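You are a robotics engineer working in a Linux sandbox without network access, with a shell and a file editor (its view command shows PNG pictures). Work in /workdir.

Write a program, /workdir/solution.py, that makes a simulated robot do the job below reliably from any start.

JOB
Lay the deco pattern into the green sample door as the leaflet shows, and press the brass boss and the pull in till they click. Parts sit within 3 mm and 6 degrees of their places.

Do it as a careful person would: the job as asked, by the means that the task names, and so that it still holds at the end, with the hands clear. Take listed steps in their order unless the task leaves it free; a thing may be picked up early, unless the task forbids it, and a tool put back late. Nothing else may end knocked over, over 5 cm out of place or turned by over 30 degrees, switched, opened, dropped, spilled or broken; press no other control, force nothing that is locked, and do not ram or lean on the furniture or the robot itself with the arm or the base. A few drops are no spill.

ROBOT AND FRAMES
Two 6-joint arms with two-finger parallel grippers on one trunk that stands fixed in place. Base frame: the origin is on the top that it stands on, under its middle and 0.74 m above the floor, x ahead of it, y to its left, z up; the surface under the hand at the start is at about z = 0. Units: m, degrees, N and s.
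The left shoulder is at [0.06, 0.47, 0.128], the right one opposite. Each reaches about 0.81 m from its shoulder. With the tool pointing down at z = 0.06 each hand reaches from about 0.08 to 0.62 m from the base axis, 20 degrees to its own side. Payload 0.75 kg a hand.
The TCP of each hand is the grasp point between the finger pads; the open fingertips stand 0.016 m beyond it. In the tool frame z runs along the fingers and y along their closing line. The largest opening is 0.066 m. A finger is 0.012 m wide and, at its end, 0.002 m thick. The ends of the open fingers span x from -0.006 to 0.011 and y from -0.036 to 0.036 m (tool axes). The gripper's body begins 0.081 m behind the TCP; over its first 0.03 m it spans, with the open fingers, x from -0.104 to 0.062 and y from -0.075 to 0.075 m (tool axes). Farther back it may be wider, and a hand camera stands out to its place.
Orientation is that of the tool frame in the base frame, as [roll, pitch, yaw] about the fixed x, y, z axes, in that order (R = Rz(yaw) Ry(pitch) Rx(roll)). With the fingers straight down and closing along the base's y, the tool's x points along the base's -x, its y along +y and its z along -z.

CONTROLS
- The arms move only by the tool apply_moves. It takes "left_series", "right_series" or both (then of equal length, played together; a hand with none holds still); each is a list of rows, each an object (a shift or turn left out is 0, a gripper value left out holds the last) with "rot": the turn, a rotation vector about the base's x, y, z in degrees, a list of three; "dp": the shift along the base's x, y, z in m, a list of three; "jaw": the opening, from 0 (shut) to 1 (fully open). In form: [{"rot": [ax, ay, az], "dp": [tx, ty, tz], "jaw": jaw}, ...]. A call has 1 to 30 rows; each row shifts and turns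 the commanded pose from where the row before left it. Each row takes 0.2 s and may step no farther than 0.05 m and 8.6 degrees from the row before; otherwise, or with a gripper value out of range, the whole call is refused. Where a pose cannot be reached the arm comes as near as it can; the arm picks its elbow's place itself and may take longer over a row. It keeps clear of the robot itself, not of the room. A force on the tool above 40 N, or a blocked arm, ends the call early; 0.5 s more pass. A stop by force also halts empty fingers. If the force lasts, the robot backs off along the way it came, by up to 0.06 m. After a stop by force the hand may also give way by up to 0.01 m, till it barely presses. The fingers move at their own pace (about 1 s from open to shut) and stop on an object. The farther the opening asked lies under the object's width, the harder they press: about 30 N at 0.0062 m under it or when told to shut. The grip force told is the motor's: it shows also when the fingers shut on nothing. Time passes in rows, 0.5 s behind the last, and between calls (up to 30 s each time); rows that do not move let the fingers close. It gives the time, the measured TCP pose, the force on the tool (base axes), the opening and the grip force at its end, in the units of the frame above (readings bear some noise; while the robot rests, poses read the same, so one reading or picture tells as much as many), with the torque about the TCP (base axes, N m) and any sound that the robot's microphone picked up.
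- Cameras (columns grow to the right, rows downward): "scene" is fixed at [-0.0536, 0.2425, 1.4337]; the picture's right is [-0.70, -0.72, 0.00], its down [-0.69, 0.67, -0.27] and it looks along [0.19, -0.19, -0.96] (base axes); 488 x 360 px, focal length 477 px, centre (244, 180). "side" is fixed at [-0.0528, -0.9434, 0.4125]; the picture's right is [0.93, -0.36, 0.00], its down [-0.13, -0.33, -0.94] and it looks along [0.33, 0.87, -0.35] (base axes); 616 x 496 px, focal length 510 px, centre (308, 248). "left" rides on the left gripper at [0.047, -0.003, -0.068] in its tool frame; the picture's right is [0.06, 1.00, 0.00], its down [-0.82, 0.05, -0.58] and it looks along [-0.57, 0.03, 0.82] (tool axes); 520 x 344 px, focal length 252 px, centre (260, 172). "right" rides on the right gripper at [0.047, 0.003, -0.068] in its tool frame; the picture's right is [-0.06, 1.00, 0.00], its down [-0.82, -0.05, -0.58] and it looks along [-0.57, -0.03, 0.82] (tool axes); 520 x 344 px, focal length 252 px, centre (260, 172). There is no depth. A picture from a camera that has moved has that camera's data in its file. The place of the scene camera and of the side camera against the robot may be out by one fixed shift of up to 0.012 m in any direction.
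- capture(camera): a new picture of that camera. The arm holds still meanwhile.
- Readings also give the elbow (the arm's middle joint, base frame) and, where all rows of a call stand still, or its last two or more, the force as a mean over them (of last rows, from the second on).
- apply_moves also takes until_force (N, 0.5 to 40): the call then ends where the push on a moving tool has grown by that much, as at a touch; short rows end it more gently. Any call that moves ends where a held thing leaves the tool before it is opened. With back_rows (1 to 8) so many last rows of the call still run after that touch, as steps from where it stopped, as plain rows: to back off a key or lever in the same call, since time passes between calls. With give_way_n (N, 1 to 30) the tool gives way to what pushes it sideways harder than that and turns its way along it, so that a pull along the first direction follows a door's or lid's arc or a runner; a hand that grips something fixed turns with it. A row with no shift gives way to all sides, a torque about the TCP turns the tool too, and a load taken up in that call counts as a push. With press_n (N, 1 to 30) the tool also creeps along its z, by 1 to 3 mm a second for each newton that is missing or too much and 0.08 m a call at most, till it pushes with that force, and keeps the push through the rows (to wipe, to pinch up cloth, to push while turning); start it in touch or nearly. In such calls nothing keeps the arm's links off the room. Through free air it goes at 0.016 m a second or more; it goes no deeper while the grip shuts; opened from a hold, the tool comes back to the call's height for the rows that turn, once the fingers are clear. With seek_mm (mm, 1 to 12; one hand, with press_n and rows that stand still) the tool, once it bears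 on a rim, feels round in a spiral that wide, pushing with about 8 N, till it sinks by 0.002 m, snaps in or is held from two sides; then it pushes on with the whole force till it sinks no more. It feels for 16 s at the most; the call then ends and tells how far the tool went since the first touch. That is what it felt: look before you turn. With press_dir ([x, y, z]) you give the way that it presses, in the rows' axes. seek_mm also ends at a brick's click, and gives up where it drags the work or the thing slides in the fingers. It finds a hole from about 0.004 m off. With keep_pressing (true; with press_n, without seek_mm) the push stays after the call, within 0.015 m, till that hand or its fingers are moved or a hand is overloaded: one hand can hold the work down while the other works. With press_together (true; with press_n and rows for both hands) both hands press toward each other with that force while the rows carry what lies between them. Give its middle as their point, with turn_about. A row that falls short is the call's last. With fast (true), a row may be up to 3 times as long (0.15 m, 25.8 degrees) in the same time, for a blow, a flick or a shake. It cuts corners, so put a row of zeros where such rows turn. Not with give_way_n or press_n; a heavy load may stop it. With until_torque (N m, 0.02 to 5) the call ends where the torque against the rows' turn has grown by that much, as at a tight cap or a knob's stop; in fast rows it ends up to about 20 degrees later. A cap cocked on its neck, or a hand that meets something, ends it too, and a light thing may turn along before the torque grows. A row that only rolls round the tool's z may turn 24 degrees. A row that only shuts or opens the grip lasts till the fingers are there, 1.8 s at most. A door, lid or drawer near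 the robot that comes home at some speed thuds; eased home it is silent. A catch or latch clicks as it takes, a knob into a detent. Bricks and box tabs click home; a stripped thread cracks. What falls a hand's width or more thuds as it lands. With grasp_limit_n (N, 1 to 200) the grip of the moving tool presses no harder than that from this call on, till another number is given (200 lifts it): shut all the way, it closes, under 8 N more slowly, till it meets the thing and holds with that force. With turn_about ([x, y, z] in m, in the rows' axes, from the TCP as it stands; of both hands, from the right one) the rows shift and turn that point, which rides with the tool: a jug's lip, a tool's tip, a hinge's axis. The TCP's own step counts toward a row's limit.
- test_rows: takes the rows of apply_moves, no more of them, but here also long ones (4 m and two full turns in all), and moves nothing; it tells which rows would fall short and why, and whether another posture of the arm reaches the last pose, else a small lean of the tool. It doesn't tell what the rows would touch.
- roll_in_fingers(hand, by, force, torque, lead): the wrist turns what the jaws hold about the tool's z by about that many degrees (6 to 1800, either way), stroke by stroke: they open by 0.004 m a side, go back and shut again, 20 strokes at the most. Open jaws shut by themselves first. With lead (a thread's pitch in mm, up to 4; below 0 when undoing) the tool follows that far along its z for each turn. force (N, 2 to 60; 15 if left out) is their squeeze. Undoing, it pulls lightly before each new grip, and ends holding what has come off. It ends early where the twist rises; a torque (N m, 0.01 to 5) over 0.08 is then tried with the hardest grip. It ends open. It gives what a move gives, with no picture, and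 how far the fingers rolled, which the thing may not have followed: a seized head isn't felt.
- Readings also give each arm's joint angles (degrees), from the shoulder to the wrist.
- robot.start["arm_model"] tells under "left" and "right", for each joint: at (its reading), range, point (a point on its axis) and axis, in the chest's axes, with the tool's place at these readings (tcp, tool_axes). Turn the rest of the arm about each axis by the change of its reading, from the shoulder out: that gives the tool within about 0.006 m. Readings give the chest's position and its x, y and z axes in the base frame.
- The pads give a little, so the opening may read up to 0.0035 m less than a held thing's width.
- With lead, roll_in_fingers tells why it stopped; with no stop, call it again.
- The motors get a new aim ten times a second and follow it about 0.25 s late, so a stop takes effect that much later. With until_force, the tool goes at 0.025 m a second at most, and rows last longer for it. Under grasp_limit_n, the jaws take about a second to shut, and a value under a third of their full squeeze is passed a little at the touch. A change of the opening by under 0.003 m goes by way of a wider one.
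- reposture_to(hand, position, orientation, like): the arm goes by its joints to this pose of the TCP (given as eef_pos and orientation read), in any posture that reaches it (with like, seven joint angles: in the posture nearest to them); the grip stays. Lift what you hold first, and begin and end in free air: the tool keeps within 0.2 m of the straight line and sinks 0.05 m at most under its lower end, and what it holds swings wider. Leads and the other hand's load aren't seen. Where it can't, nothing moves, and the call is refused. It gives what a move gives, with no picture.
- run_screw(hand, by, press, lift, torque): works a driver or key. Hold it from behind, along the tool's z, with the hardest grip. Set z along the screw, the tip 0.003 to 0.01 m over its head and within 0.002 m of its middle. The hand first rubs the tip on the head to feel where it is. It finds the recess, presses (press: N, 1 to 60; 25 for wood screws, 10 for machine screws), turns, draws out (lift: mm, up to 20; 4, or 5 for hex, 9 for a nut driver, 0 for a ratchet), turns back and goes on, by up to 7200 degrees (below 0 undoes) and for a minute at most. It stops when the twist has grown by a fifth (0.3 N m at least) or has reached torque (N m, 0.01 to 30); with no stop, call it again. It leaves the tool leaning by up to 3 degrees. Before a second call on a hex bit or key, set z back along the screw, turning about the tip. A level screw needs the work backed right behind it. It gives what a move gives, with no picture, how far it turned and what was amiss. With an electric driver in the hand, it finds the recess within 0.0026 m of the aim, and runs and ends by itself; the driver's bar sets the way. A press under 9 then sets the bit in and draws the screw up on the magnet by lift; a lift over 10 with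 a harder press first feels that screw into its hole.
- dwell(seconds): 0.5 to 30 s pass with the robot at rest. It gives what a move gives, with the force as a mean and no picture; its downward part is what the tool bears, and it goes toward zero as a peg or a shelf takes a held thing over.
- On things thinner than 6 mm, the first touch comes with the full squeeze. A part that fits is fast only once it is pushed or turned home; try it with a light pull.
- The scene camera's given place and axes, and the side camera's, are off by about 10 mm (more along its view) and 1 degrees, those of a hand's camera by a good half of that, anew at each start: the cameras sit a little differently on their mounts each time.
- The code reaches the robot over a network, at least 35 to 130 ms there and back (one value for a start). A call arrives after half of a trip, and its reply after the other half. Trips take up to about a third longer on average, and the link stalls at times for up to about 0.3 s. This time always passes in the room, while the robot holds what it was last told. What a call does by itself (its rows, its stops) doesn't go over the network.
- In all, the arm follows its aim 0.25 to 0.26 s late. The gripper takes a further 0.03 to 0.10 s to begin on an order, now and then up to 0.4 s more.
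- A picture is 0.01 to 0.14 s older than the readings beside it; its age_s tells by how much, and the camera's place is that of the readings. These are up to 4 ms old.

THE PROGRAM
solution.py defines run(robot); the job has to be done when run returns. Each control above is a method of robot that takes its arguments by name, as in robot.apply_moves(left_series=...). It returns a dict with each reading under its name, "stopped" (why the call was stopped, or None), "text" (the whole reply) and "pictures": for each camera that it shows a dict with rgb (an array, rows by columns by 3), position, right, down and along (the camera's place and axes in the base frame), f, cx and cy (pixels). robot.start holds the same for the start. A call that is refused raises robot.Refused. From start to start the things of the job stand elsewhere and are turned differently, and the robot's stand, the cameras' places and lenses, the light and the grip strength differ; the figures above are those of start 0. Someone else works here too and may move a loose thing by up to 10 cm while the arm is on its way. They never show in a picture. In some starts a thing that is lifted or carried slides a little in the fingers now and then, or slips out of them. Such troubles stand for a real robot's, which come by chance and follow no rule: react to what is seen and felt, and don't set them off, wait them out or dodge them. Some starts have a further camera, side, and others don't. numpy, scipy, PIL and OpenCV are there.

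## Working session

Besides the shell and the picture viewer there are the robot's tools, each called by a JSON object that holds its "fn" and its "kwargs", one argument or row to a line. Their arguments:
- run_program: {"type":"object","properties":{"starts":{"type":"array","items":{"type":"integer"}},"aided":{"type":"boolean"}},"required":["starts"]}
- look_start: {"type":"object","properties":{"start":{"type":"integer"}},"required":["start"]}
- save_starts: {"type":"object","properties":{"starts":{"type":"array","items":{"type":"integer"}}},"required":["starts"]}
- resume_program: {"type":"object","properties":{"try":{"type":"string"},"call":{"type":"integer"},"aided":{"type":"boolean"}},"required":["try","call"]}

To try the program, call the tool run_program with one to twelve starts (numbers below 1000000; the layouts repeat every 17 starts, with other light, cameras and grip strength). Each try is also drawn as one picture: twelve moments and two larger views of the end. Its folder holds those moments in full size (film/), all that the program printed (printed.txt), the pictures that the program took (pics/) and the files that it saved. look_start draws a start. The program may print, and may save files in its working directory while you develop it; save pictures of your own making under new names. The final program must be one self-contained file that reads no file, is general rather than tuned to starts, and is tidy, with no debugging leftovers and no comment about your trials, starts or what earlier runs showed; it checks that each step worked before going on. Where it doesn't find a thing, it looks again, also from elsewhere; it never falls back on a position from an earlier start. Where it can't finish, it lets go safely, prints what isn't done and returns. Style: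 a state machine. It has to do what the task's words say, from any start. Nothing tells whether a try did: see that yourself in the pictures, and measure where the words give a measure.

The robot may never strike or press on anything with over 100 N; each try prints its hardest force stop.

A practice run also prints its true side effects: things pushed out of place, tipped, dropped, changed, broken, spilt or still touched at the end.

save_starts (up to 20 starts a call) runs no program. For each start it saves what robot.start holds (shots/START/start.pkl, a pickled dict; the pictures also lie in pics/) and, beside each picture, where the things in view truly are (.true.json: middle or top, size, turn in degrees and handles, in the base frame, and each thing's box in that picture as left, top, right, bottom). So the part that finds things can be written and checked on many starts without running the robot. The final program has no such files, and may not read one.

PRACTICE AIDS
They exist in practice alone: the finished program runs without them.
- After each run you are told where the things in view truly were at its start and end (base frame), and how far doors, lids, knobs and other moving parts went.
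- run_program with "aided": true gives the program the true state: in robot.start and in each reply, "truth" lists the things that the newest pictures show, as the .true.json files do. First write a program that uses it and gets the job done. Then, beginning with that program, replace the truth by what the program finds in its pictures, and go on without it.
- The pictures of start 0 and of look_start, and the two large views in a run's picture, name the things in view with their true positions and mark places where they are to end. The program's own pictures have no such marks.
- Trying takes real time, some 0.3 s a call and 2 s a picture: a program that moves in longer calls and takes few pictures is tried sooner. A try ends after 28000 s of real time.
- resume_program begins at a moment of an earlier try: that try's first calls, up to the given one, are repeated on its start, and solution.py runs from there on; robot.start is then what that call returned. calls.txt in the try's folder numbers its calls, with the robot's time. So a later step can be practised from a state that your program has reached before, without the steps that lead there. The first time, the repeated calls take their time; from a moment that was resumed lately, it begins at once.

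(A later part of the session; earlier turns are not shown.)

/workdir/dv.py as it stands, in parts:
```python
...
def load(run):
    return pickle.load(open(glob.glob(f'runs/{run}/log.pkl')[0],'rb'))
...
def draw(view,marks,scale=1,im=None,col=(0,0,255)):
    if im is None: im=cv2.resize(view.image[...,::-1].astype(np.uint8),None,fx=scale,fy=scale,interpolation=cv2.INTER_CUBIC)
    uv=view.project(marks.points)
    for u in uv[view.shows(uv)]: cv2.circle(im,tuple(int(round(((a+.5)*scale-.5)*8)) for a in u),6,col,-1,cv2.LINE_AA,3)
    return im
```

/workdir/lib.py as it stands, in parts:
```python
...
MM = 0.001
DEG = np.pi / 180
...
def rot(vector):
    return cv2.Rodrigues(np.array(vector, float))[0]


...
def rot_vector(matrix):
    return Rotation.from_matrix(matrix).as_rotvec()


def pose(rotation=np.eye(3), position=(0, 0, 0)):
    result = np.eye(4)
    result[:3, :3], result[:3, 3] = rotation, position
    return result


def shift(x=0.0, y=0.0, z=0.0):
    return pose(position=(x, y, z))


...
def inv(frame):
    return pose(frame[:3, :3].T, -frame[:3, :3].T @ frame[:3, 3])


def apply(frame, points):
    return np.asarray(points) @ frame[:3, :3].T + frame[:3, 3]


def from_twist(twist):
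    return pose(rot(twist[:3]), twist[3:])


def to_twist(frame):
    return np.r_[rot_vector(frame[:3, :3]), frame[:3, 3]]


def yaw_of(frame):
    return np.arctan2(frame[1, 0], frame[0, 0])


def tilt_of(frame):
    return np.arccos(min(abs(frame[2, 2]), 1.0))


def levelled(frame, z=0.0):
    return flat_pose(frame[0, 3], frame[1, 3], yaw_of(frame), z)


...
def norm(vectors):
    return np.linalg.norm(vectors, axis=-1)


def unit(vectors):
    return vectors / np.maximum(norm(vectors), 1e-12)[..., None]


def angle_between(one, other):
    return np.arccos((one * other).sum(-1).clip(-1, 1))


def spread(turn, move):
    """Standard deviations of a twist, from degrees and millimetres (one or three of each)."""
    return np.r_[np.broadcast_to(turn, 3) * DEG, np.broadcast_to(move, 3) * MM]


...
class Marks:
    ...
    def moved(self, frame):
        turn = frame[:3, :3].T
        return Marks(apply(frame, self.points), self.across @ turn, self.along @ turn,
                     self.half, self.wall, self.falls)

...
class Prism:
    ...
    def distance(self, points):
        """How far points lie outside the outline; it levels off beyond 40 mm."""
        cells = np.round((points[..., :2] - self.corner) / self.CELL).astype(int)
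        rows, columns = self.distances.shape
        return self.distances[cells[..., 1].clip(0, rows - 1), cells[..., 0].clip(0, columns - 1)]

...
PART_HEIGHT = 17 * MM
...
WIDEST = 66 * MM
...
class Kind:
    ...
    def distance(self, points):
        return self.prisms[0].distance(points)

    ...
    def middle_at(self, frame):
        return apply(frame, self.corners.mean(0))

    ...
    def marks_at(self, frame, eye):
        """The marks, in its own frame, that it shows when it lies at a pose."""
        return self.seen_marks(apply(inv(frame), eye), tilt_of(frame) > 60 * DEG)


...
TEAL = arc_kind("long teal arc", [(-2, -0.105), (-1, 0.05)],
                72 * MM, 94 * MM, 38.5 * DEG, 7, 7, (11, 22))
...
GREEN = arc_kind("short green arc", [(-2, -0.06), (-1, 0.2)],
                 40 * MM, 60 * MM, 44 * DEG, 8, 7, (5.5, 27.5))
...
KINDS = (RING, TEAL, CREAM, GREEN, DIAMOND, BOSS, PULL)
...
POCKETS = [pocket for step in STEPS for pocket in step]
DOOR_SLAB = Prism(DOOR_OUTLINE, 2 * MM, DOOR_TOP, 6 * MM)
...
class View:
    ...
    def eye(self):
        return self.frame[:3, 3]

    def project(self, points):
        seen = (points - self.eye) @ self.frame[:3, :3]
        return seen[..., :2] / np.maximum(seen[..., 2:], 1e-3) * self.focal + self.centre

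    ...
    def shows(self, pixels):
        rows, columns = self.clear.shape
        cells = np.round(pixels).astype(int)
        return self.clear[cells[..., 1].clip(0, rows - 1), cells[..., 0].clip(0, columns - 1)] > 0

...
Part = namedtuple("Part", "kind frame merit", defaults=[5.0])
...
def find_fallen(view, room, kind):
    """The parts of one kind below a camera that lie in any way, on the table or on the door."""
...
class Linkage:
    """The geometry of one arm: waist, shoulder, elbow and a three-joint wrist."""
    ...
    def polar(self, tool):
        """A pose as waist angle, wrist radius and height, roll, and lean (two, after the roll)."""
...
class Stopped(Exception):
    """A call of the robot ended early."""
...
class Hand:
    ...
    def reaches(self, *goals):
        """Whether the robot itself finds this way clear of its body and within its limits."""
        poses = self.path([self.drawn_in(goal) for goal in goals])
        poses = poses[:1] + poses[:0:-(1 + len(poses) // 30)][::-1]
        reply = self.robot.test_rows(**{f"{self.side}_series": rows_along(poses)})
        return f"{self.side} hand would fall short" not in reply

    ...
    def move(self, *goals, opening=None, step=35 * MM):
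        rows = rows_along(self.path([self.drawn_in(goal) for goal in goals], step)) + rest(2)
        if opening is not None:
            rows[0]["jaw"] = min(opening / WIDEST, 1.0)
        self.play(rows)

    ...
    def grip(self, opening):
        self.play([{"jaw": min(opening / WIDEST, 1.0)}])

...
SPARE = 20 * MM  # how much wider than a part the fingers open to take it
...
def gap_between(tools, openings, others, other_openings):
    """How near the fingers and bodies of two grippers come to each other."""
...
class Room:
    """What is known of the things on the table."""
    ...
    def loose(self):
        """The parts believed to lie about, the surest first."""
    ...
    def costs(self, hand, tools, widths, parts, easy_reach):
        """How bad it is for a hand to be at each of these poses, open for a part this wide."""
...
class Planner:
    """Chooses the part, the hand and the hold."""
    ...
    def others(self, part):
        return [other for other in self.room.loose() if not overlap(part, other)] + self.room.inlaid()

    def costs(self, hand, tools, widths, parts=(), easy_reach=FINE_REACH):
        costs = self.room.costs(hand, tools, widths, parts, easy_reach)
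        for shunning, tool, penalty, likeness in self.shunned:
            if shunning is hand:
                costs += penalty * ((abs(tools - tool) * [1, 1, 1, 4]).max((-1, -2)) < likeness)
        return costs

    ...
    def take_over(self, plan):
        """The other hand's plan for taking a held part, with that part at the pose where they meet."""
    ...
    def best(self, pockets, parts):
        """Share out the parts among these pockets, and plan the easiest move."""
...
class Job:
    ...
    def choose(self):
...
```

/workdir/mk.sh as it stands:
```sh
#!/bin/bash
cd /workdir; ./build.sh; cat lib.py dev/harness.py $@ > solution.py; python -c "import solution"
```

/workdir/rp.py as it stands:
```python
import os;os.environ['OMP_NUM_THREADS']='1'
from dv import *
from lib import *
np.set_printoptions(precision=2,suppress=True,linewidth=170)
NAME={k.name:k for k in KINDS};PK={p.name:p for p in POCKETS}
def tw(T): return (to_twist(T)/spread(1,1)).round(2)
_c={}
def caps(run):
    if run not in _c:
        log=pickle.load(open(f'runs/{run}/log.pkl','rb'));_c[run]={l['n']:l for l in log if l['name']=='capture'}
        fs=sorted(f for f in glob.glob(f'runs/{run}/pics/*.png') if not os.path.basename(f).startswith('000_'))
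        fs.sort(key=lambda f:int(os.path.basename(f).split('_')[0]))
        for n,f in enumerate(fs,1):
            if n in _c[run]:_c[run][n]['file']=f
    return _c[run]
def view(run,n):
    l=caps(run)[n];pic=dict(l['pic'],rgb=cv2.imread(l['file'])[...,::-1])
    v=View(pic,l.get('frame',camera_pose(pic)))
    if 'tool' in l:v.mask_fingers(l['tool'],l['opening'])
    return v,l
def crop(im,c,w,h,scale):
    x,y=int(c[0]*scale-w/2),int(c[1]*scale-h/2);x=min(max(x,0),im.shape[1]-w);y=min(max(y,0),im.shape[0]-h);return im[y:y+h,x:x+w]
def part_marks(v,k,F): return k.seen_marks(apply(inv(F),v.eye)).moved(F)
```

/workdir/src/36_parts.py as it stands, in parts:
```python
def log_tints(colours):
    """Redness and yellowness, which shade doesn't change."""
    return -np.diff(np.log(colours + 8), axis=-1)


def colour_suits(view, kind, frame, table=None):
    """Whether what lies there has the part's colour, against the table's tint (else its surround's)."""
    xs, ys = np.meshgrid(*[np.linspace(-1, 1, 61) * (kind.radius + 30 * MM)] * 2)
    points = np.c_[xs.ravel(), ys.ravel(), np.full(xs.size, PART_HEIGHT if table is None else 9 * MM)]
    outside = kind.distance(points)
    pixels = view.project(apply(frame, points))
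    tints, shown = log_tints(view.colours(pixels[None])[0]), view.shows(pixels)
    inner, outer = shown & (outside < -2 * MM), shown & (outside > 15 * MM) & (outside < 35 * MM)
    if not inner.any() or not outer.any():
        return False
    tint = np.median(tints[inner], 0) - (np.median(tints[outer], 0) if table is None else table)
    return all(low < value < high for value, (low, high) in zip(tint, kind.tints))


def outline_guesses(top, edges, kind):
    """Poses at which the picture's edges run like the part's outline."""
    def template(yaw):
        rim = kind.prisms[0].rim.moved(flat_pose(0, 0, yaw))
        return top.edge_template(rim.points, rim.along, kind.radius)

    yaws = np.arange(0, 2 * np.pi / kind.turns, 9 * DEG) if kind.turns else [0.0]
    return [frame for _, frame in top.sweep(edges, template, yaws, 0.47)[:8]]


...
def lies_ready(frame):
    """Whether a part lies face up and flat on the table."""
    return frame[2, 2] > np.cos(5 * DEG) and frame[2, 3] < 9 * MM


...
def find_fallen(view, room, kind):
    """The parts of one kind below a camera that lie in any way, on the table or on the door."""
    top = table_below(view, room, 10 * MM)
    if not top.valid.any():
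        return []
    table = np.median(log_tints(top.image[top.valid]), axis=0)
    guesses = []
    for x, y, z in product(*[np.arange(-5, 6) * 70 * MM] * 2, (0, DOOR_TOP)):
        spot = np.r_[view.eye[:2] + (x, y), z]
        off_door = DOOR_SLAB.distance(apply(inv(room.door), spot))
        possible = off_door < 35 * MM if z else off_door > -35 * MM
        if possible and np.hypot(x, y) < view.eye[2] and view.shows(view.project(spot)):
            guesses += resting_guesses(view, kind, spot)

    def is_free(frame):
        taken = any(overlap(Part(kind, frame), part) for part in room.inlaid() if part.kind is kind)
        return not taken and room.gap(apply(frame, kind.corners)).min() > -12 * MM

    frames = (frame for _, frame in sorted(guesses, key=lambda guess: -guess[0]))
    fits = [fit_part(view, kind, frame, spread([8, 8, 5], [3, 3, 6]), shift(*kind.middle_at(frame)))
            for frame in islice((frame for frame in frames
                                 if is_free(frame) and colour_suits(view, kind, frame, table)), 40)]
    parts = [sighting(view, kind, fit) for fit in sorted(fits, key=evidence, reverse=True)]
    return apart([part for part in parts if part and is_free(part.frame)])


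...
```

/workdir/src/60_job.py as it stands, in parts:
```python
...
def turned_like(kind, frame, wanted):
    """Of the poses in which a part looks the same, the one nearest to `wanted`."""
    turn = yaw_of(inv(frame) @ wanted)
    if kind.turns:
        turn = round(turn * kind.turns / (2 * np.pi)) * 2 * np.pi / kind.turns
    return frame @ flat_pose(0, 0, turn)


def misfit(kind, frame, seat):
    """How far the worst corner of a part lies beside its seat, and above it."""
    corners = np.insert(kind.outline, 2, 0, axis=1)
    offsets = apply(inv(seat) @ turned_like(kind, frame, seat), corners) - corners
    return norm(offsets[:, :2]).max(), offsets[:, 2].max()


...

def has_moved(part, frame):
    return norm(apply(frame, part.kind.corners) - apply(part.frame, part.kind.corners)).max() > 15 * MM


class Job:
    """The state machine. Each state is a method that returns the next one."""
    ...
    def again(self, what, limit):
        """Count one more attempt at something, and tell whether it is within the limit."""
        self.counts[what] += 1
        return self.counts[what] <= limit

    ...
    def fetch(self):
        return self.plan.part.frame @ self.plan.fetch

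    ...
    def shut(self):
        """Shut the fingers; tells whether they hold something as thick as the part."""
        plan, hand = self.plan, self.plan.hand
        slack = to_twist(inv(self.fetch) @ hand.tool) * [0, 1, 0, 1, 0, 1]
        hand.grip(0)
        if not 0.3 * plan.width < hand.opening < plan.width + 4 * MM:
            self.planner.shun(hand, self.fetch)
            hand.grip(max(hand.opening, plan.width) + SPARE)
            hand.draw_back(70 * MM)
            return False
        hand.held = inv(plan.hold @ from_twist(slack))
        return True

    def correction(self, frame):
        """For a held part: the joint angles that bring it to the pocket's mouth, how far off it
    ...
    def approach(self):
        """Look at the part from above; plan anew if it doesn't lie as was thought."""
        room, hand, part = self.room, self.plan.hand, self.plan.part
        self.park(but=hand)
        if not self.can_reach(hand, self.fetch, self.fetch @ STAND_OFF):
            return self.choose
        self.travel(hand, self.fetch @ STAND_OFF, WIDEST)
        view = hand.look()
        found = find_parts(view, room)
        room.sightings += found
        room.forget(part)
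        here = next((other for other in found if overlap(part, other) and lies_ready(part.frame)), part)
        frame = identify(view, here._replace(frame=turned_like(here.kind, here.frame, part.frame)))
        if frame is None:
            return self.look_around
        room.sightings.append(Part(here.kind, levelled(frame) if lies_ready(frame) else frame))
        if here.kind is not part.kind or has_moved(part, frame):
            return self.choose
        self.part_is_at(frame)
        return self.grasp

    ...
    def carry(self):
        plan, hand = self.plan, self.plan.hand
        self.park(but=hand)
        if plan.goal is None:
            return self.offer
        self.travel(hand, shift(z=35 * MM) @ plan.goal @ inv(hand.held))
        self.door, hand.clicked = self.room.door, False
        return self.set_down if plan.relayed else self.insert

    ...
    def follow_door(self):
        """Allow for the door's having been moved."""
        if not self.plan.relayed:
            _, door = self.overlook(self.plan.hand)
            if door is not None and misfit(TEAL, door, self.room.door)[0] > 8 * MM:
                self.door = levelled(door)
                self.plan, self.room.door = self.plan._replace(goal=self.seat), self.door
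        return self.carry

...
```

```bash
cd /workdir && python - <<'E'
p='src/60_job.py';s=open(p).read()
s=s.replace('''def has_moved(part, frame):
    return norm(apply(frame, part.kind.corners) - apply(part.frame, part.kind.corners)).max() > 15 * MM
''','''def displacement(points, before, after):
    return norm(apply(after, points) - apply(before, points)).max()
''')
s=s.replace("if here.kind is not part.kind or has_moved(part, frame):","if here.kind is not part.kind or displacement(part.kind.corners, part.frame, frame) > 15 * MM:")
s=s.replace("misfit(TEAL, door, self.room.door)[0] > 8 * MM","displacement(DOOR_SLAB.rim.points, self.room.door, levelled(door)) > 10 * MM")
s=s.replace("        hand.held = inv(plan.hold @ from_twist(slack))\n","        hand.held, hand.clicked = inv(plan.hold @ from_twist(slack)), False\n")
s=s.replace("self.door, hand.clicked = self.room.door, False","self.door = self.room.door")
open(p,'w').write(s)
E
cat > dev/harness.py <<'E'


# ---- dev harness
import pickle, os, time, traceback, io
np.set_printoptions(suppress=True, linewidth=220, precision=2)
def tw(T): return (to_twist(T) / spread(1, 1)).round(2)
START = int(os.getcwd().split('start')[-1]) if 'start' in os.getcwd() else -1
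class Logged:
    def __init__(s, robot):
        s.r = robot; s.start = robot.start; s.Refused = robot.Refused; s.log = []; s.out = open('notes.txt', 'w'); s.truth = robot.start.get('truth'); s.state = ''; s.clock = 0; s.npic = 0; s.last = robot.start; s.n0 = 0
    @property
    def n(s): return s.n0 + len(s.log)
    def __getattr__(s, name):
        def call(**kw):
            r = getattr(s.r, name)(**kw)
            s.log.append(dict(name=name, kw=kw, state=s.state, r={k: v for k, v in r.items() if k not in ('pictures', 'text')}))
            if name == 'capture':
                s.truth = r.get('truth'); s.npic += 1
                s.log[-1].update(n=s.npic, pic={k: v for k, v in r['pictures'][kw['camera']].items() if k != 'rgb'})
            elif 'clock' in r: s.clock = r['clock']; s.last = r
            extra = [l for l in r['text'].split('\n') if not l.startswith(('left_', 'right_', 'chest', 'clock', 'left joints', 'right joints', 'stops so far'))]
            if name == 'test_rows':
                if any('fall short' in k for k in r): s.say('   ?', s.n, r['text'][:30], r['text'][r['text'].find('('):][:110])
                return r
            if name != 'capture' and (extra or r.get('stopped')): s.say('   !', s.n, str(extra)[:200])
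            return r
        return call
    def say(s, *a): print(*a, file=s.out, flush=True)
def dumps(obj, R):
    G = globals()
    class P(pickle.Pickler):
        def persistent_id(s, o):
            if o is R: return ('R', 0)
            if isinstance(o, Kind): return ('K', KINDS.index(o))
            if isinstance(o, Pocket): return ('P', o.name)
            if isinstance(o, type) and G.get(o.__name__) is o: return ('C', o.__name__)
    b = io.BytesIO(); P(b, 2).dump(obj); return b.getvalue()
def loads(data, R):
    class U(pickle.Unpickler):
        def persistent_load(s, i): return R if i[0] == 'R' else KINDS[i[1]] if i[0] == 'K' else next(p for p in POCKETS if p.name == i[1]) if i[0] == 'P' else globals()[i[1]]
    return U(io.BytesIO(data)).load()
def wrap_method(cls, name, after):
    f = getattr(cls, name)
    def g(self, *a, **k):
        r = f(self, *a, **k); after(self, r, *a); return r
    g.__name__ = name; setattr(cls, name, g)
def true_of(R, kind, frame):
    c = kind.middle_at(frame)
    m = sorted([t for t in R.truth or [] if t['name'] == kind.name], key=lambda t: norm(t['centre'][:2] - c[:2]))
    return (np.array(m[0]['centre']) * 1000, m[0]['yaw'], m[0].get('tilt')) if m else None
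def brief(p): return (p.kind.name.split()[-2], *(p.kind.middle_at(p.frame) / MM).round().astype(int).tolist(), 'tilt %.0f' % (np.arccos(p.frame[2, 2].clip(-1, 1)) / DEG), round(float(p.merit), 2))
def extras(job, R): pass
def run(robot):
    global fit_model, fit_closely, print, see_loose, looks_seated
    R = Logged(robot); fits = []; fm = fit_model; pr = print; snaps = {}
    def logged_print(*a, **k):
        if 'file' in k: return pr(*a, **k)
        R.say('>>', *a)
        if a[0].startswith(('Not done', 'The pattern')): pr(*a)
    print = logged_print
    def logged_fit(*a, **k):
        f = fm(*a, **k); fits.append(f); del fits[:-20]; return f
    fit_model = logged_fit
    fc = fit_closely; close = []
    def logged_close(*a, **k):
        f = fc(*a, **k); close[:] = [f]; return f
    fit_closely = logged_close
    if robot.start.get('clock', 0) > 0 or 'arm_model' not in robot.start:
        name, call, *state = open('/workdir/dev/resume.txt').read().split()
        old = pickle.load(open(f'/workdir/runs/{name}/snaps.pkl', 'rb')); R.n0 = int(call)
        first, data = [(s, d) for (n, s), d in old.items() if n == int(call) and s in (state or [s])][0]
        job = Job.__new__(Job); job.__dict__.update(loads(data, R)); job.robot = R; job.find_door = lambda: getattr(job, first)
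    else: job = Job(R)
    def on_look(h, v):
        p = job.plan
        R.log[-1].update(frame=v.frame, tool=h.tool, opening=h.opening, held=h.held, door=job.door, roomdoor=job.room.door, seated={q.name: f for q, f in job.room.seated.items()},
                         plan=p and dict(kind=p.part.kind.name, frame=p.part.frame, hold=p.hold, fetch=p.fetch, goal=p.goal, pocket=p.pocket and p.pocket.name))
    wrap_method(Hand, 'look', on_look)
    def on_both(j, frame, *a):
        k = j.plan.part.kind; h = j.plan.hand
        a, off, drop, lever = j.correction(frame); rel = inv(j.seat) @ turned_like(k, frame, j.seat); t = true_of(R, k, frame)
        R.say('  p%d' % R.npic, 'rel', tw(rel), 'off %.2f drop %.1f top %.1f' % (off / MM, drop * lever / MM, misfit(k, frame, j.seat)[1] / MM), 'held', tw(j.plan.hold @ h.held).round(1), 'q', [round(f.quality, 2) for f in (fits[-3 - len(k.slides)], close[0], fits[-1])], fits[-1].count, 'tz', t and t[0][2])
    wrap_method(Job, 'see_both', on_both)
    wrap_method(Job, 'rub', lambda j, r, *a: R.say('  wiggled'))
    wrap_method(Job, 'shut', lambda j, r, *a: R.say('  shut', r, '%.1f' % (j.plan.hand.opening / MM)))
    sl = see_loose; ls = looks_seated
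    def logged_loose(view, part, **k):
        f = sl(view, part, **k)
        R.say('  p%d' % R.npic, 'loose q %.2f n %d' % (f.quality, f.count), 'tool-aim', tw(inv(f.frame @ job.plan.fetch) @ job.plan.hand.tool).round(1), brief(Part(part.kind, f.frame))[1:5], *([true_of(R, part.kind, f.frame)] if k.get('doubt') == 3 else [])); return f
    see_loose = logged_loose
    def logged_seated(view, kind, seat):
        r = ls(view, kind, seat); f = close[0]; R.say('  p%d' % R.npic, 'inspect', kind.name, r, '%.2f' % f.quality, f.count, np.array(misfit(kind, f.frame, seat)) / MM); return r
    looks_seated = logged_seated
    def on_check(j, r):
        k = j.plan.part.kind; f = close[0]
        R.say('  p%d' % R.npic, 'after', tw(inv(j.seat) @ turned_like(k, f.frame, j.seat)), np.array(misfit(k, f.frame, j.seat)) / MM, round(f.quality, 2), 'clicked', j.plan.hand.clicked, true_of(R, k, f.frame))
    wrap_method(Job, 'check', on_check)
    def on_survey(j, r):
        R.say('  door', j.room.door[:2, 3] / MM, yaw_of(j.room.door) / DEG, 'leaflet', None if j.room.leaflet is None else (j.room.leaflet[:2, 3] / MM, round(yaw_of(j.room.leaflet) / DEG)), [len(h.calibration.sightings) for h in j.hands], [tw(h.base) for h in j.hands])
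        R.say('  loose', [brief(p) for p in j.room.loose()])
    wrap_method(Job, 'survey', on_survey)
    def on_choose(j, r):
        p = j.plan
        if r.__name__ in ('approach', 'look_around'):
            R.say('=====', p.hand.side, p.part.kind.name, '->', p.pocket.name, 'cost %.1f' % p.cost, 'at', brief(p.part)[1:], 'lean %.0f' % (tilt_of(p.hold) / DEG * np.sign(p.hold[2, 0])), 'sway %.0f' % (norm(rot_vector((inv(p.fetch) @ p.hold)[:3, :3])) / DEG),
                  'TURN' if p.goal is None else ('RELAY' if p.relayed else ''), 'polar', p.hand.linkage.polar((p.part.frame if p.goal is None else p.goal) @ p.hold)[:4])
    wrap_method(Job, 'choose', on_choose)
    def on_around(j, r):
        k = j.plan.part.kind
        R.say('  p%d' % R.npic, 'TRUTH', [(t['centre'], t.get('tilt')) for t in R.truth or [] if t['name'] == k.name and norm(t['centre'][:2] - j.plan.part.frame[:2, 3]) < .2], 'KNOWN', [brief(p)[1:] for p in j.room.loose() if p.kind is k])
    wrap_method(Job, 'look_around', on_around)
    def on_offer(j, r):
        if r.__name__ == 'take':
            R.say('  offered cost %.1f' % j.plan.cost, 'q %.2f' % close[0].quality, brief(j.plan.part), 'tools apart %.0f' % (angle_between(j.giving.hand.tool[:3, 2], j.fetch[:3, 2]) / DEG), 'gap %.1f' % (gap_between(j.giving.hand.tool, np.array(j.giving.width), j.fetch, np.array(j.plan.width + SPARE)) / MM), 'held', tw(j.giving.hold @ j.giving.hand.held).round(1))
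    wrap_method(Job, 'offer', on_offer)
    extras(job, R)
    def save(): pickle.dump(R.log, open('log.pkl', 'wb')); pickle.dump(snaps, open('snaps.pkl', 'wb'))
    for name in STATES:
        def make(f, name):
            def g(self):
                R.state = name; R.say('[%s] call %d t=%.0f cpu=%.0f' % (name, R.n, R.clock, time.process_time()))
                snaps[R.n, name] = dumps({k: v for k, v in self.__dict__.items() if k not in ('robot', 'door_guesses', 'find_door')}, R)
                if name == 'choose': save()
                return f(self)
            g.__name__ = name; return g
        setattr(Job, name, make(getattr(Job, name), name))
    try: job.run()
    except Exception: R.say(traceback.format_exc()); raise
    finally: save()
STATES = 'find_door calibrate survey choose approach look_around grasp carry offer take insert press release check put_back set_down recover follow_door inspect finish'.split()
E
cat > dev/drops.py <<'E'


# ---- dev: let each part fall once from a tilted hand, to practise the recovery
def extras(job, R):
    global STEPS
    rng = np.random.default_rng(START)
    order = [(1, 5, 4, 0), (4, 6, 2), (5, 3, 0, 6), (2, 0, 1, 6)][START % 4]
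    STEPS = tuple(STEPS[i][:2] for i in order)
    carry = Job.carry
    def dropping(self):
        plan, hand = self.plan, self.plan.hand
        if plan.relayed or not self.again(('dropped', plan.part.kind.name), min(2, sum(p.kind is plan.part.kind for p in POCKETS))): return carry(self)
        for _ in range(4000):
            at = plan.part.frame[:3, 3] + rng.uniform(.2, .9) * (plan.goal[:3, 3] - plan.part.frame[:3, 3])
            axis = unit(np.r_[rng.normal(size=2), 0])
            turn = rot(axis * rng.uniform(65, 115) * DEG) @ plan.part.frame[:3, :3]
            frame = pose(turn, at); frame[2, 3] += rng.uniform(.05, .075) - apply(frame, plan.part.kind.corners)[:, 2].min()
            tool = frame @ inv(hand.held)
            if self.room.costs(hand, tool[None], plan.width, self.planner.others(plan.part), .53)[0] < 2.2 and hand.linkage.polar(tool)[2] > .02 and hand.reaches(shift(z=.1) @ hand.tool, shift(z=.06) @ tool, tool): break
        else: return carry(self)
        hand.move(shift(z=.1) @ hand.tool); hand.move(shift(z=.06) @ tool, tool); hand.grip(WIDEST); hand.move(shift(z=.06) @ tool); hand.grip(0)
        R.say('  DROPPED', brief(Part(plan.part.kind, frame)))
        raise Stopped('dropped for practice')
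    Job.carry = dropping
E
./mk.sh dev/drops.py; cat > t34.py <<'E'
from rp import *
import time
class H: pass
def room_of(l,run):
    st=pickle.load(open('shots/0/start.pkl','rb'));hs=[]
    for s in('left','right'):
        h=H();h.linkage=Linkage(st,s);h.base=np.eye(4);h.sign=1 if s=='left' else -1;h.side=s;hs.append(h)
    r=Room(hs);r.door=l['roomdoor'];r.seated={PK[n]:f for n,f in l['seated'].items()};return r,hs
def brief(p): return (p.kind.name.split()[-2], *(p.kind.middle_at(p.frame) / MM).round().astype(int).tolist(), 'tilt %.0f' % (np.arccos(p.frame[2, 2].clip(-1, 1)) / DEG), round(float(p.merit), 2))
if __name__=='__main__':
  for run in('011_start7','011_start5'):
    C=caps(run);ns=[n for n,l in C.items() if l['state']=='look_around']
    for n in ns[:3] if run[-1]=='7' else ns[:12:2]:
        v,l=view(run,n);room,hs=room_of(l,run);k=NAME[l['plan']['kind']];t=time.time()
        f=find_fallen(v,room,k)
        print(run,n,'%.0fs'%(time.time()-t),[brief(p) for p in f],'\n    ',[(t['centre'],t['tilt']) for t in l['r']['truth'] if t['name']==k.name])
        for p in f:
            if p.frame[2,2]<.5:
                pl=Planner(hs,room);t=time.time();plan=pl.best([q for q in POCKETS if q.kind is k][:1],[p]);print('     plan',plan.hand.side,plan.cost,time.time()-t,end=' ')
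                plan.hand.held=inv(plan.hold);q=pl.take_over(plan);print(q.cost,q.part.frame[:3,3],(q.part.frame@q.hold)[:3,2],(q.part.frame@plan.hold)[:3,2])
E
python t34.py
```

```text
011_start7 51 20s [('half', 358, -420, 0, 'tilt 169', 0.51), ('half', 337, -377, 24, 'tilt 93', 0.13), ('half', 362, -233, 39, 'tilt 84', 0.13), ('half', 387, -225, 29, 'tilt 171', 0.07)] 
     [([0.523, 0.183, 0.009], 0), ([0.361, -0.418, 0.009], 180)]
     plan right 15.32662480715065 1.0706183910369873 12.520901577346542 [0.22 0.   0.34] [ 0.08 -0.94 -0.32] [ 0.08  0.94 -0.32]
     plan right 9.77935673126816 0.8360764980316162 7.762749959027653 [0.22 0.   0.2 ] [ 0.18 -0.73 -0.66] [ 0.18  0.73 -0.66]
     plan right 9.315208484468778 0.7756674289703369 7.3374624283202206 [0.22 0.   0.2 ] [ 0.17 -0.74 -0.65] [ 0.17  0.74 -0.65]
     plan right 15.008899732094717 0.7651855945587158 11.28542759761287 [0.22 0.   0.34] [ 0.1  -0.92 -0.38] [ 0.1   0.92 -0.38]
011_start7 52 17s [('half', 355, -420, 3, 'tilt 178', 0.47)] 
     [([0.523, 0.183, 0.009], 0), ([0.361, -0.418, 0.009], 180)]
     plan right 13.581654310183126 0.8772459030151367 11.231909499235911 [0.22 0.   0.34] [ 0.1  -0.92 -0.38] [ 0.1   0.92 -0.38]
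011_start7 53 21s [('half', 291, -130, 26, 'tilt 176', 0.17), ('half', 319, -98, 28, 'tilt 177', 0.14), ('half', 361, -97, 42, 'tilt 101', 0.04), ('half', 282, -193, 40, 'tilt 107', 0.04), ('half', 386, -220, 31, 'tilt 171', 0.11), ('half', 308, -192, 43, 'tilt 95', 0.08), ('half', 286, -170, 37, 'tilt 171', 0.03)] 
     [([0.523, 0.183, 0.009], 0), ([0.361, -0.418, 0.009], 180)]
     plan right 14.226809666369515 0.8873682022094727 11.176320554304244 [0.22 0.   0.34] [ 0.1  -0.92 -0.38] [ 0.1   0.92 -0.38]
     plan right 16.15433918267642 0.7184479236602783 12.249767388681573 [0.22 0.   0.34] [ 0.08 -0.94 -0.32] [ 0.08  0.94 -0.32]
     plan right 9.420604857399008 0.9113061428070068 7.231856528265578 [0.22 0.   0.2 ] [ 0.17 -0.74 -0.65] [ 0.17  0.74 -0.65]
     plan right 9.638121588129378 0.8028881549835205 7.248277010322879 [0.22 0.   0.2 ] [ 0.17 -0.74 -0.65] [ 0.17  0.74 -0.65]
     plan right 14.702097889203733 0.6992659568786621 11.281019524302222 [0.22 0.   0.34] [ 0.1  -0.92 -0.38] [ 0.1   0.92 -0.38]
     plan right 9.703341879023954 0.7728922367095947 7.6456769754761265 [0.22 0.   0.2 ] [ 0.17 -0.74 -0.65] [ 0.17  0.74 -0.65]
     plan right 13.410747673243465 0.7344393730163574 11.205930562797228 [0.22 0.   0.34] [ 0.1  -0.92 -0.38] [ 0.1   0.92 -0.38]
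011_start5 149 14s [('green', 116, -360, 10, 'tilt 7', 0.36), ('green', 262, -432, 9, 'tilt 0', 0.25), ('green', 286, -159, 20, 'tilt 122', 0.13), ('green', 380, -174, 14, 'tilt 120', 0.09), ('green', 350, -172, 18, 'tilt 91', 0.06), ('green', 308, -157, 32, 'tilt 176', 0.09)] 
     [([0.514, 0.05, 0.009], 0), ([0.381, 0.138, 0.025], 0), ([0.261, -0.429, 0.009], 0), ([0.115, -0.358, 0.009], 0)]
     plan right 11.366728819434748 1.0030012130737305 8.209639483410205 [0.22 0.   0.2 ] [ 0.17 -0.74 -0.65] [ 0.17  0.74 -0.65]
     plan right 11.846293550476194 0.9786214828491211 8.176515028658356 [0.22 0.   0.2 ] [ 0.18 -0.73 -0.66] [ 0.18  0.73 -0.66]
     plan right 12.986762116675237 0.9888937473297119 7.898762909436753 [0.22 0.   0.2 ] [ 0.17 -0.74 -0.65] [ 0.17  0.74 -0.65]
     plan right 14.160296701543254 0.9265027046203613 11.045856193678333 [0.22 0.   0.34] [ 0.1  -0.92 -0.38] [ 0.1   0.92 -0.38]
011_start5 151 17s [('green', 115, -360, 7, 'tilt 6', 0.36), ('green', 263, -431, 9, 'tilt 0', 0.25), ('green', 170, -153, 37, 'tilt 86', 0.26), ('green', 379, -173, 15, 'tilt 116', 0.08), ('green', 170, -83, 37, 'tilt 86', 0.18), ('green', 209, -174, 15, 'tilt 116', 0.08), ('green', 326, -183, 33, 'tilt 116', 0.08), ('green', 258, -184, 35, 'tilt 117', 0.06), ('green', 266, -170, 25, 'tilt 172', 0.03)] 
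     [([0.514, 0.05, 0.009], 0), ([0.381, 0.138, 0.025], 0), ([0.261, -0.429, 0.009], 0), ([0.115, -0.358, 0.009], 0)]
     plan right 10.634742639192979 1.133486032485962 8.157287855606278 [0.22 0.   0.2 ] [ 0.17 -0.74 -0.65] [ 0.17  0.74 -0.65]
     plan right 16.22037490325929 0.9628150463104248 8.18295566531075 [0.22 0.   0.2 ] [ 0.18 -0.71 -0.68] [ 0.18  0.71 -0.68]
     plan left 10.632497745145843 0.9980864524841309 8.070489884269382 [0.22 0.   0.2 ] [ 0.17  0.74 -0.65] [ 0.17 -0.74 -0.65]
     plan right 11.714229275492611 0.9237527847290039 8.186340985180458 [0.22 0.   0.2 ] [ 0.17 -0.74 -0.65] [ 0.17  0.74 -0.65]
     plan right 10.933018536234805 0.9829385280609131 8.251442634470155 [0.22 0.   0.2 ] [ 0.17 -0.74 -0.65] [ 0.17  0.74 -0.65]
     plan right 10.853341120834376 0.9535579681396484 8.215707039928011 [0.22 0.   0.2 ] [ 0.17 -0.74 -0.65] [ 0.17  0.74 -0.65]
     plan right 15.94693322551531 0.8656058311462402 11.031101132646638 [0.22 0.   0.34] [ 0.1  -0.92 -0.38] [ 0.1   0.92 -0.38]
011_start5 176 16s [('green', 245, 194, 38, 'tilt 101', 0.3), ('green', 364, 178, 45, 'tilt 109', 0.2), ('green', 266, 177, 42, 'tilt 110', 0.26), ('green', 383, 188, 20, 'tilt 99', 0.14), ('green', 328, 188, 17, 'tilt 100', 0.14), ('green', 320, 93, 42, 'tilt 16', 0.12)] 
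     [([0.217, 0.138, 0.029], 19), ([0.381, 0.138, 0.025], 0), ([0.218, -0.117, 0.025], 0), ([0.115, -0.358, 0.009], 0)]
     plan left 10.653954961882679 1.0509271621704102 8.312841203678104 [0.22 0.   0.2 ] [ 0.17  0.74 -0.65] [ 0.17 -0.74 -0.65]
     plan left 17.45163982839263 0.9298763275146484 14.625723149236734 [0.22 0.   0.2 ] [ 0.18  0.73 -0.66] [ 0.18 -0.73 -0.66]
     plan left 10.703659874059113 0.9664928913116455 8.310018223969994 [0.22 0.   0.2 ] [ 0.17  0.74 -0.65] [ 0.17 -0.74 -0.65]
     plan left 16.715526669093716 1.068821668624878 8.177902693576774 [0.22 0.   0.2 ] [ 0.18  0.71 -0.68] [ 0.18 -0.71 -0.68]
     plan left 12.53300620967082 0.9618313312530518 8.300733344321833 [0.22 0.   0.2 ] [ 0.18  0.73 -0.66] [ 0.18 -0.73 -0.66]
011_start5 181 15s [('green', 176, -139, 41, 'tilt 95', 0.15), ('green', 177, -71, 35, 'tilt 94', 0.18), ('green', 145, -335, 7, 'tilt 170', 0.33), ('green', 171, -47, 11, 'tilt 79', 0.15), ('green', 204, -173, 15, 'tilt 116', 0.1), ('green', 213, -123, 48, 'tilt 80', 0.08), ('green', 283, -173, 15, 'tilt 116', 0.07), ('green', 171, -139, 16, 'tilt 101', 0.06), ('green', 196, -183, 37, 'tilt 108', 0.08), ('green', 273, -167, 23, 'tilt 173', 0.07), ('green', 328, -153, 28, 'tilt 179', 0.04)] 
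     [([0.217, 0.138, 0.029], 19), ([0.381, 0.138, 0.025], 0), ([0.218, -0.117, 0.025], 0), ([0.144, -0.335, 0.009], 180)]
     plan right 12.350714045989424 1.3858633041381836 9.367874926874915 [0.22 0.   0.2 ] [ 0.19 -0.7  -0.69] [ 0.19  0.7  -0.69]
     plan right 10.277262811865326 1.021270990371704 7.733839191377551 [0.22 0.   0.2 ] [ 0.17 -0.74 -0.65] [ 0.17  0.74 -0.65]
     plan right 14.197750810908293 0.7892847061157227 11.140784367076325 [0.22 0.   0.34] [ 0.1  -0.92 -0.38] [ 0.1   0.92 -0.38]
     plan left 14.658444189588474 0.9456326961517334 8.024300714244623 [0.22 0.   0.2 ] [ 0.18  0.73 -0.66] [ 0.18 -0.73 -0.66]
     plan right 11.72908427431966 1.0427336692810059 8.223188483046325 [0.22 0.   0.2 ] [ 0.17 -0.74 -0.65] [ 0.17  0.74 -0.65]
     plan right 10.352437117272652 1.0602171421051025 7.787806267450642 [0.22 0.   0.2 ] [ 0.17 -0.74 -0.65] [ 0.17  0.74 -0.65]
     plan right 11.562884670501226 1.0491447448730469 8.164096585824323 [0.22 0.   0.2 ] [ 0.18 -0.73 -0.66] [ 0.18  0.73 -0.66]
     plan right 16.179574227948926 0.9639887809753418 7.6994635622249 [0.22 0.   0.2 ] [ 0.18 -0.71 -0.68] [ 0.18  0.71 -0.68]
     plan right 10.679142312243535 1.026062250137329 8.189645710366673 [0.22 0.   0.2 ] [ 0.17 -0.74 -0.65] [ 0.17  0.74 -0.65]
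     plan right 16.73800346690082 0.8587431907653809 11.03308908093493 [0.22 0.   0.34] [ 0.1  -0.92 -0.38] [ 0.1   0.92 -0.38]
     plan right 14.54227235531857 1.1680514812469482 11.058556948406036 [0.22 0.   0.34] [ 0.1  -0.92 -0.38] [ 0.1   0.92 -0.38]
011_start5 183 19s [('green', 169, -139, 16, 'tilt 72', 0.29), ('green', 170, -78, 11, 'tilt 72', 0.24), ('green', 143, -335, 12, 'tilt 177', 0.35), ('green', -80, -455, 16, 'tilt 69', 0.13), ('green', 212, -124, 39, 'tilt 85', 0.03), ('green', 191, -183, 39, 'tilt 106', 0.06), ('green', 202, -174, 12, 'tilt 105', 0.04)] 
     [([0.217, 0.138, 0.029], 19), ([0.381, 0.138, 0.025], 0), ([0.218, -0.117, 0.025], 0), ([0.144, -0.335, 0.009], 180)]
     plan right 11.777475857268186 1.4946599006652832 8.089193841031095 [0.22 0.   0.2 ] [ 0.18 -0.73 -0.66] [ 0.18  0.73 -0.66]
     plan left 14.232801087821022 1.3785324096679688 8.014937233485949 [0.22 0.   0.2 ] [ 0.18  0.73 -0.66] [ 0.18 -0.73 -0.66]
     plan right 14.092041183856008 1.0286211967468262 11.141239669845593 [0.22 0.   0.34] [ 0.1  -0.92 -0.38] [ 0.1   0.92 -0.38]
     plan right 10.621726281825953 0.970381498336792 inf [0.22 0.   0.2 ] [ 0.26 -0.09 -0.96] [ 0.26  0.09 -0.96]
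     plan right 10.691395707019524 1.081923246383667 7.789398422882591 [0.22 0.   0.2 ] [ 0.17 -0.74 -0.65] [ 0.17  0.74 -0.65]
     plan right 10.596067051651936 1.3280930519104004 7.8341663851890555 [0.22 0.   0.2 ] [ 0.17 -0.74 -0.65] [ 0.17  0.74 -0.65]
     plan right 13.87627939608834 1.1798086166381836 8.182666379664905 [0.22 0.   0.2 ] [ 0.17 -0.74 -0.65] [ 0.17  0.74 -0.65]
011_start5 186 21s [('green', 142, -337, 7, 'tilt 172', 0.16), ('green', 239, -175, 19, 'tilt 83', 0.07), ('green', 182, -617, 18, 'tilt 89', 0.02)] 
     [([0.217, 0.138, 0.029], 19), ([0.381, 0.138, 0.025], 0), ([0.218, -0.117, 0.025], 0), ([0.144, -0.335, 0.009], 180)]
     plan right 14.04557782503052 1.2044548988342285 11.143116830489042 [0.22 0.   0.34] [ 0.1  -0.92 -0.38] [ 0.1   0.92 -0.38]
     plan right 12.120699288622504 1.1068165302276611 7.858206225672278 [0.22 0.   0.2 ] [ 0.17 -0.74 -0.65] [ 0.17  0.74 -0.65]
     plan right 13.561314876955535 0.934511661529541 10.585614300335326 [0.22 0.   0.2 ] [ 0.19 -0.7  -0.69] [ 0.19  0.7  -0.69]
```

```bash
cd /workdir && cat mont.py | head -20; cat > t35.py <<'E'
from t34 import *
ims=[]
for n in(176,183):
    v,l=view('011_start5',n);room,hs=room_of(l,0);f=find_fallen(v,room,GREEN);im=None
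    for i,p in enumerate(f[:4]):im=draw(v,GREEN.marks_at(p.frame,v.eye).moved(p.frame),1.5,im,[(0,0,255),(255,0,0),(255,0,255),(0,255,255)][i])
    ims.append(im)
cv2.imwrite('v/a.png',np.hstack(ims))
E
python t35.py
```

```text
import cv2,sys,numpy as np,os
def mont(ims,cols,out,scale=1.0,labels=None):
    o=[]
    for i,im in enumerate(ims):
        if isinstance(im,str):
            lab=os.path.basename(im)[:-4]; im=cv2.imread(im)
        else: lab=labels[i] if labels else ''
        if scale!=1: im=cv2.resize(im,None,fx=scale,fy=scale,interpolation=cv2.INTER_CUBIC if scale>1 else cv2.INTER_AREA)
        im=im.copy(); cv2.putText(im,str(lab),(3,14),0,0.45,(0,0,255),1,cv2.LINE_AA); o.append(im)
    H=max(i.shape[0] for i in o);W=max(i.shape[1] for i in o)
    o=[cv2.copyMakeBorder(i,0,H-i.shape[0],0,W-i.shape[1],0) for i in o]
    while len(o)%cols: o.append(o[0]*0)
    cv2.imwrite(out,np.vstack([np.hstack(o[i:i+cols]) for i in range(0,len(o),cols)]))
if __name__=='__main__':
    mont(sys.argv[4:],int(sys.argv[1]),sys.argv[3],float(sys.argv[2]))
```

View /workdir/v/a.png

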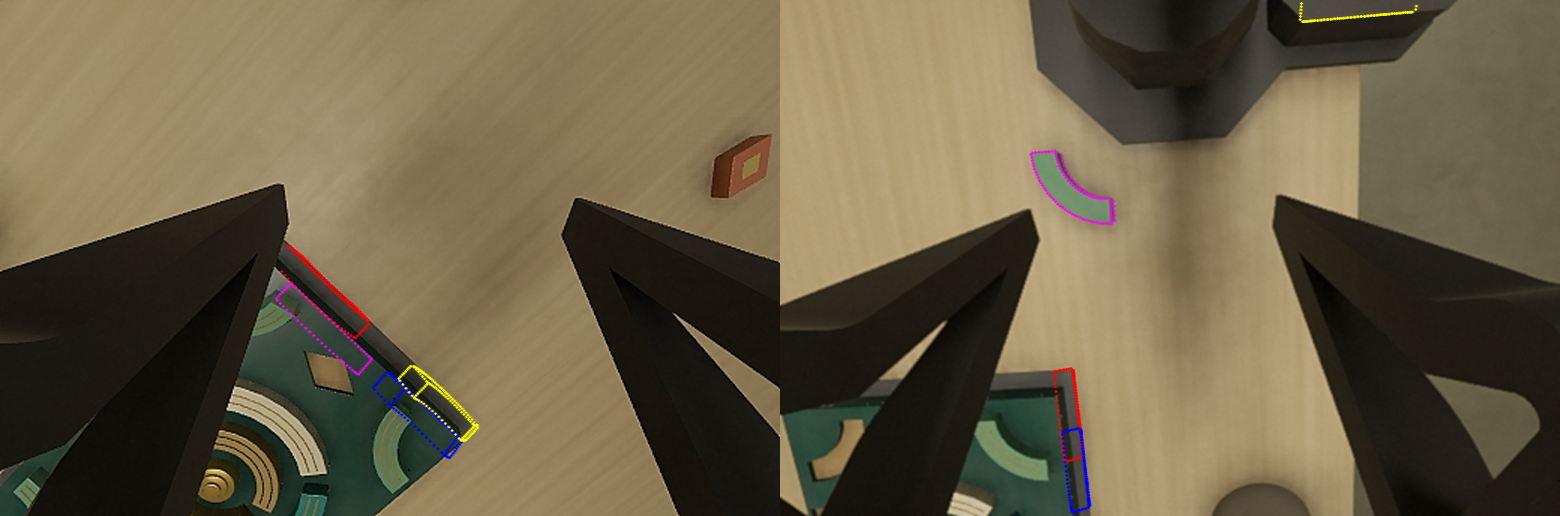

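```bash
cd /workdir && python - <<'E'
p='src/36_parts.py';s=open(p).read()
a=s.index('def colour_suits');b=s.index('def outline_guesses')
s=s[:a]+'''def colour_suits(view, kind, frame, table=None):
    """Whether what lies there has the part's colour, against the table's (else the surround's)."""
    xs, ys = np.meshgrid(*[np.linspace(-1, 1, 61) * (kind.radius + 30 * MM)] * 2)
    points = np.c_[xs.ravel(), ys.ravel(), np.full(xs.size, PART_HEIGHT if table is None else 9 * MM)]
    outside = kind.distance(points)
    pixels = view.project(apply(frame, points))
    colours, shown = view.colours(pixels[None])[0], view.shows(pixels)
    inner, outer = colours[shown & (outside < -2 * MM)], colours[shown & (abs(outside - 25 * MM) < 10 * MM)]
    if not len(inner) or not len(outer):
        return False
    table = outer if table is None else table
    tint = np.median(log_tints(inner), 0) - np.median(log_tints(table), 0)
    bright = np.percentile(inner.max(1), 70) > 0.5 * np.median(table.max(1))
    return bright and all(low < value < high for value, (low, high) in zip(tint, kind.tints))


'''+s[b:]
s=s.replace("    table = np.median(log_tints(top.image[top.valid]), axis=0)\n","    table = top.image[top.valid]\n")
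open(p,'w').write(s)
E
cat >> dev/drops.py <<'E'
    around = Job.look_around; choose = Job.choose
    def checked(self):
        seen = []; lf = Job.look_from
        def look(s, *a):
            v = lf(s, *a); seen.extend(R.truth or []); return v
        Job.look_from = look
        try: r = around(self)
        finally: Job.look_from = lf
        k = self.plan.part.kind; true = [np.array(t['centre']) for t in seen if t['name'] == k.name]
        if FILTER: self.room.sightings = [p for p in self.room.sightings if p.kind is not k or p.merit >= 5 or lies_ready(p.frame) or any(norm(k.middle_at(p.frame) - c) < .016 for c in true)]
        return r
    Job.look_around = checked
    def limited(self):
        for n in range(len(STEPS)): self.counts['searches', n] = max(self.counts['searches', n], 2)
        if R.n - R.n0 > 1100 or time.process_time() > 1000: return self.finish
        return choose(self)
    Job.choose = limited
FILTER = True
E
./mk.sh dev/drops.py
```

```text
(no output)
```

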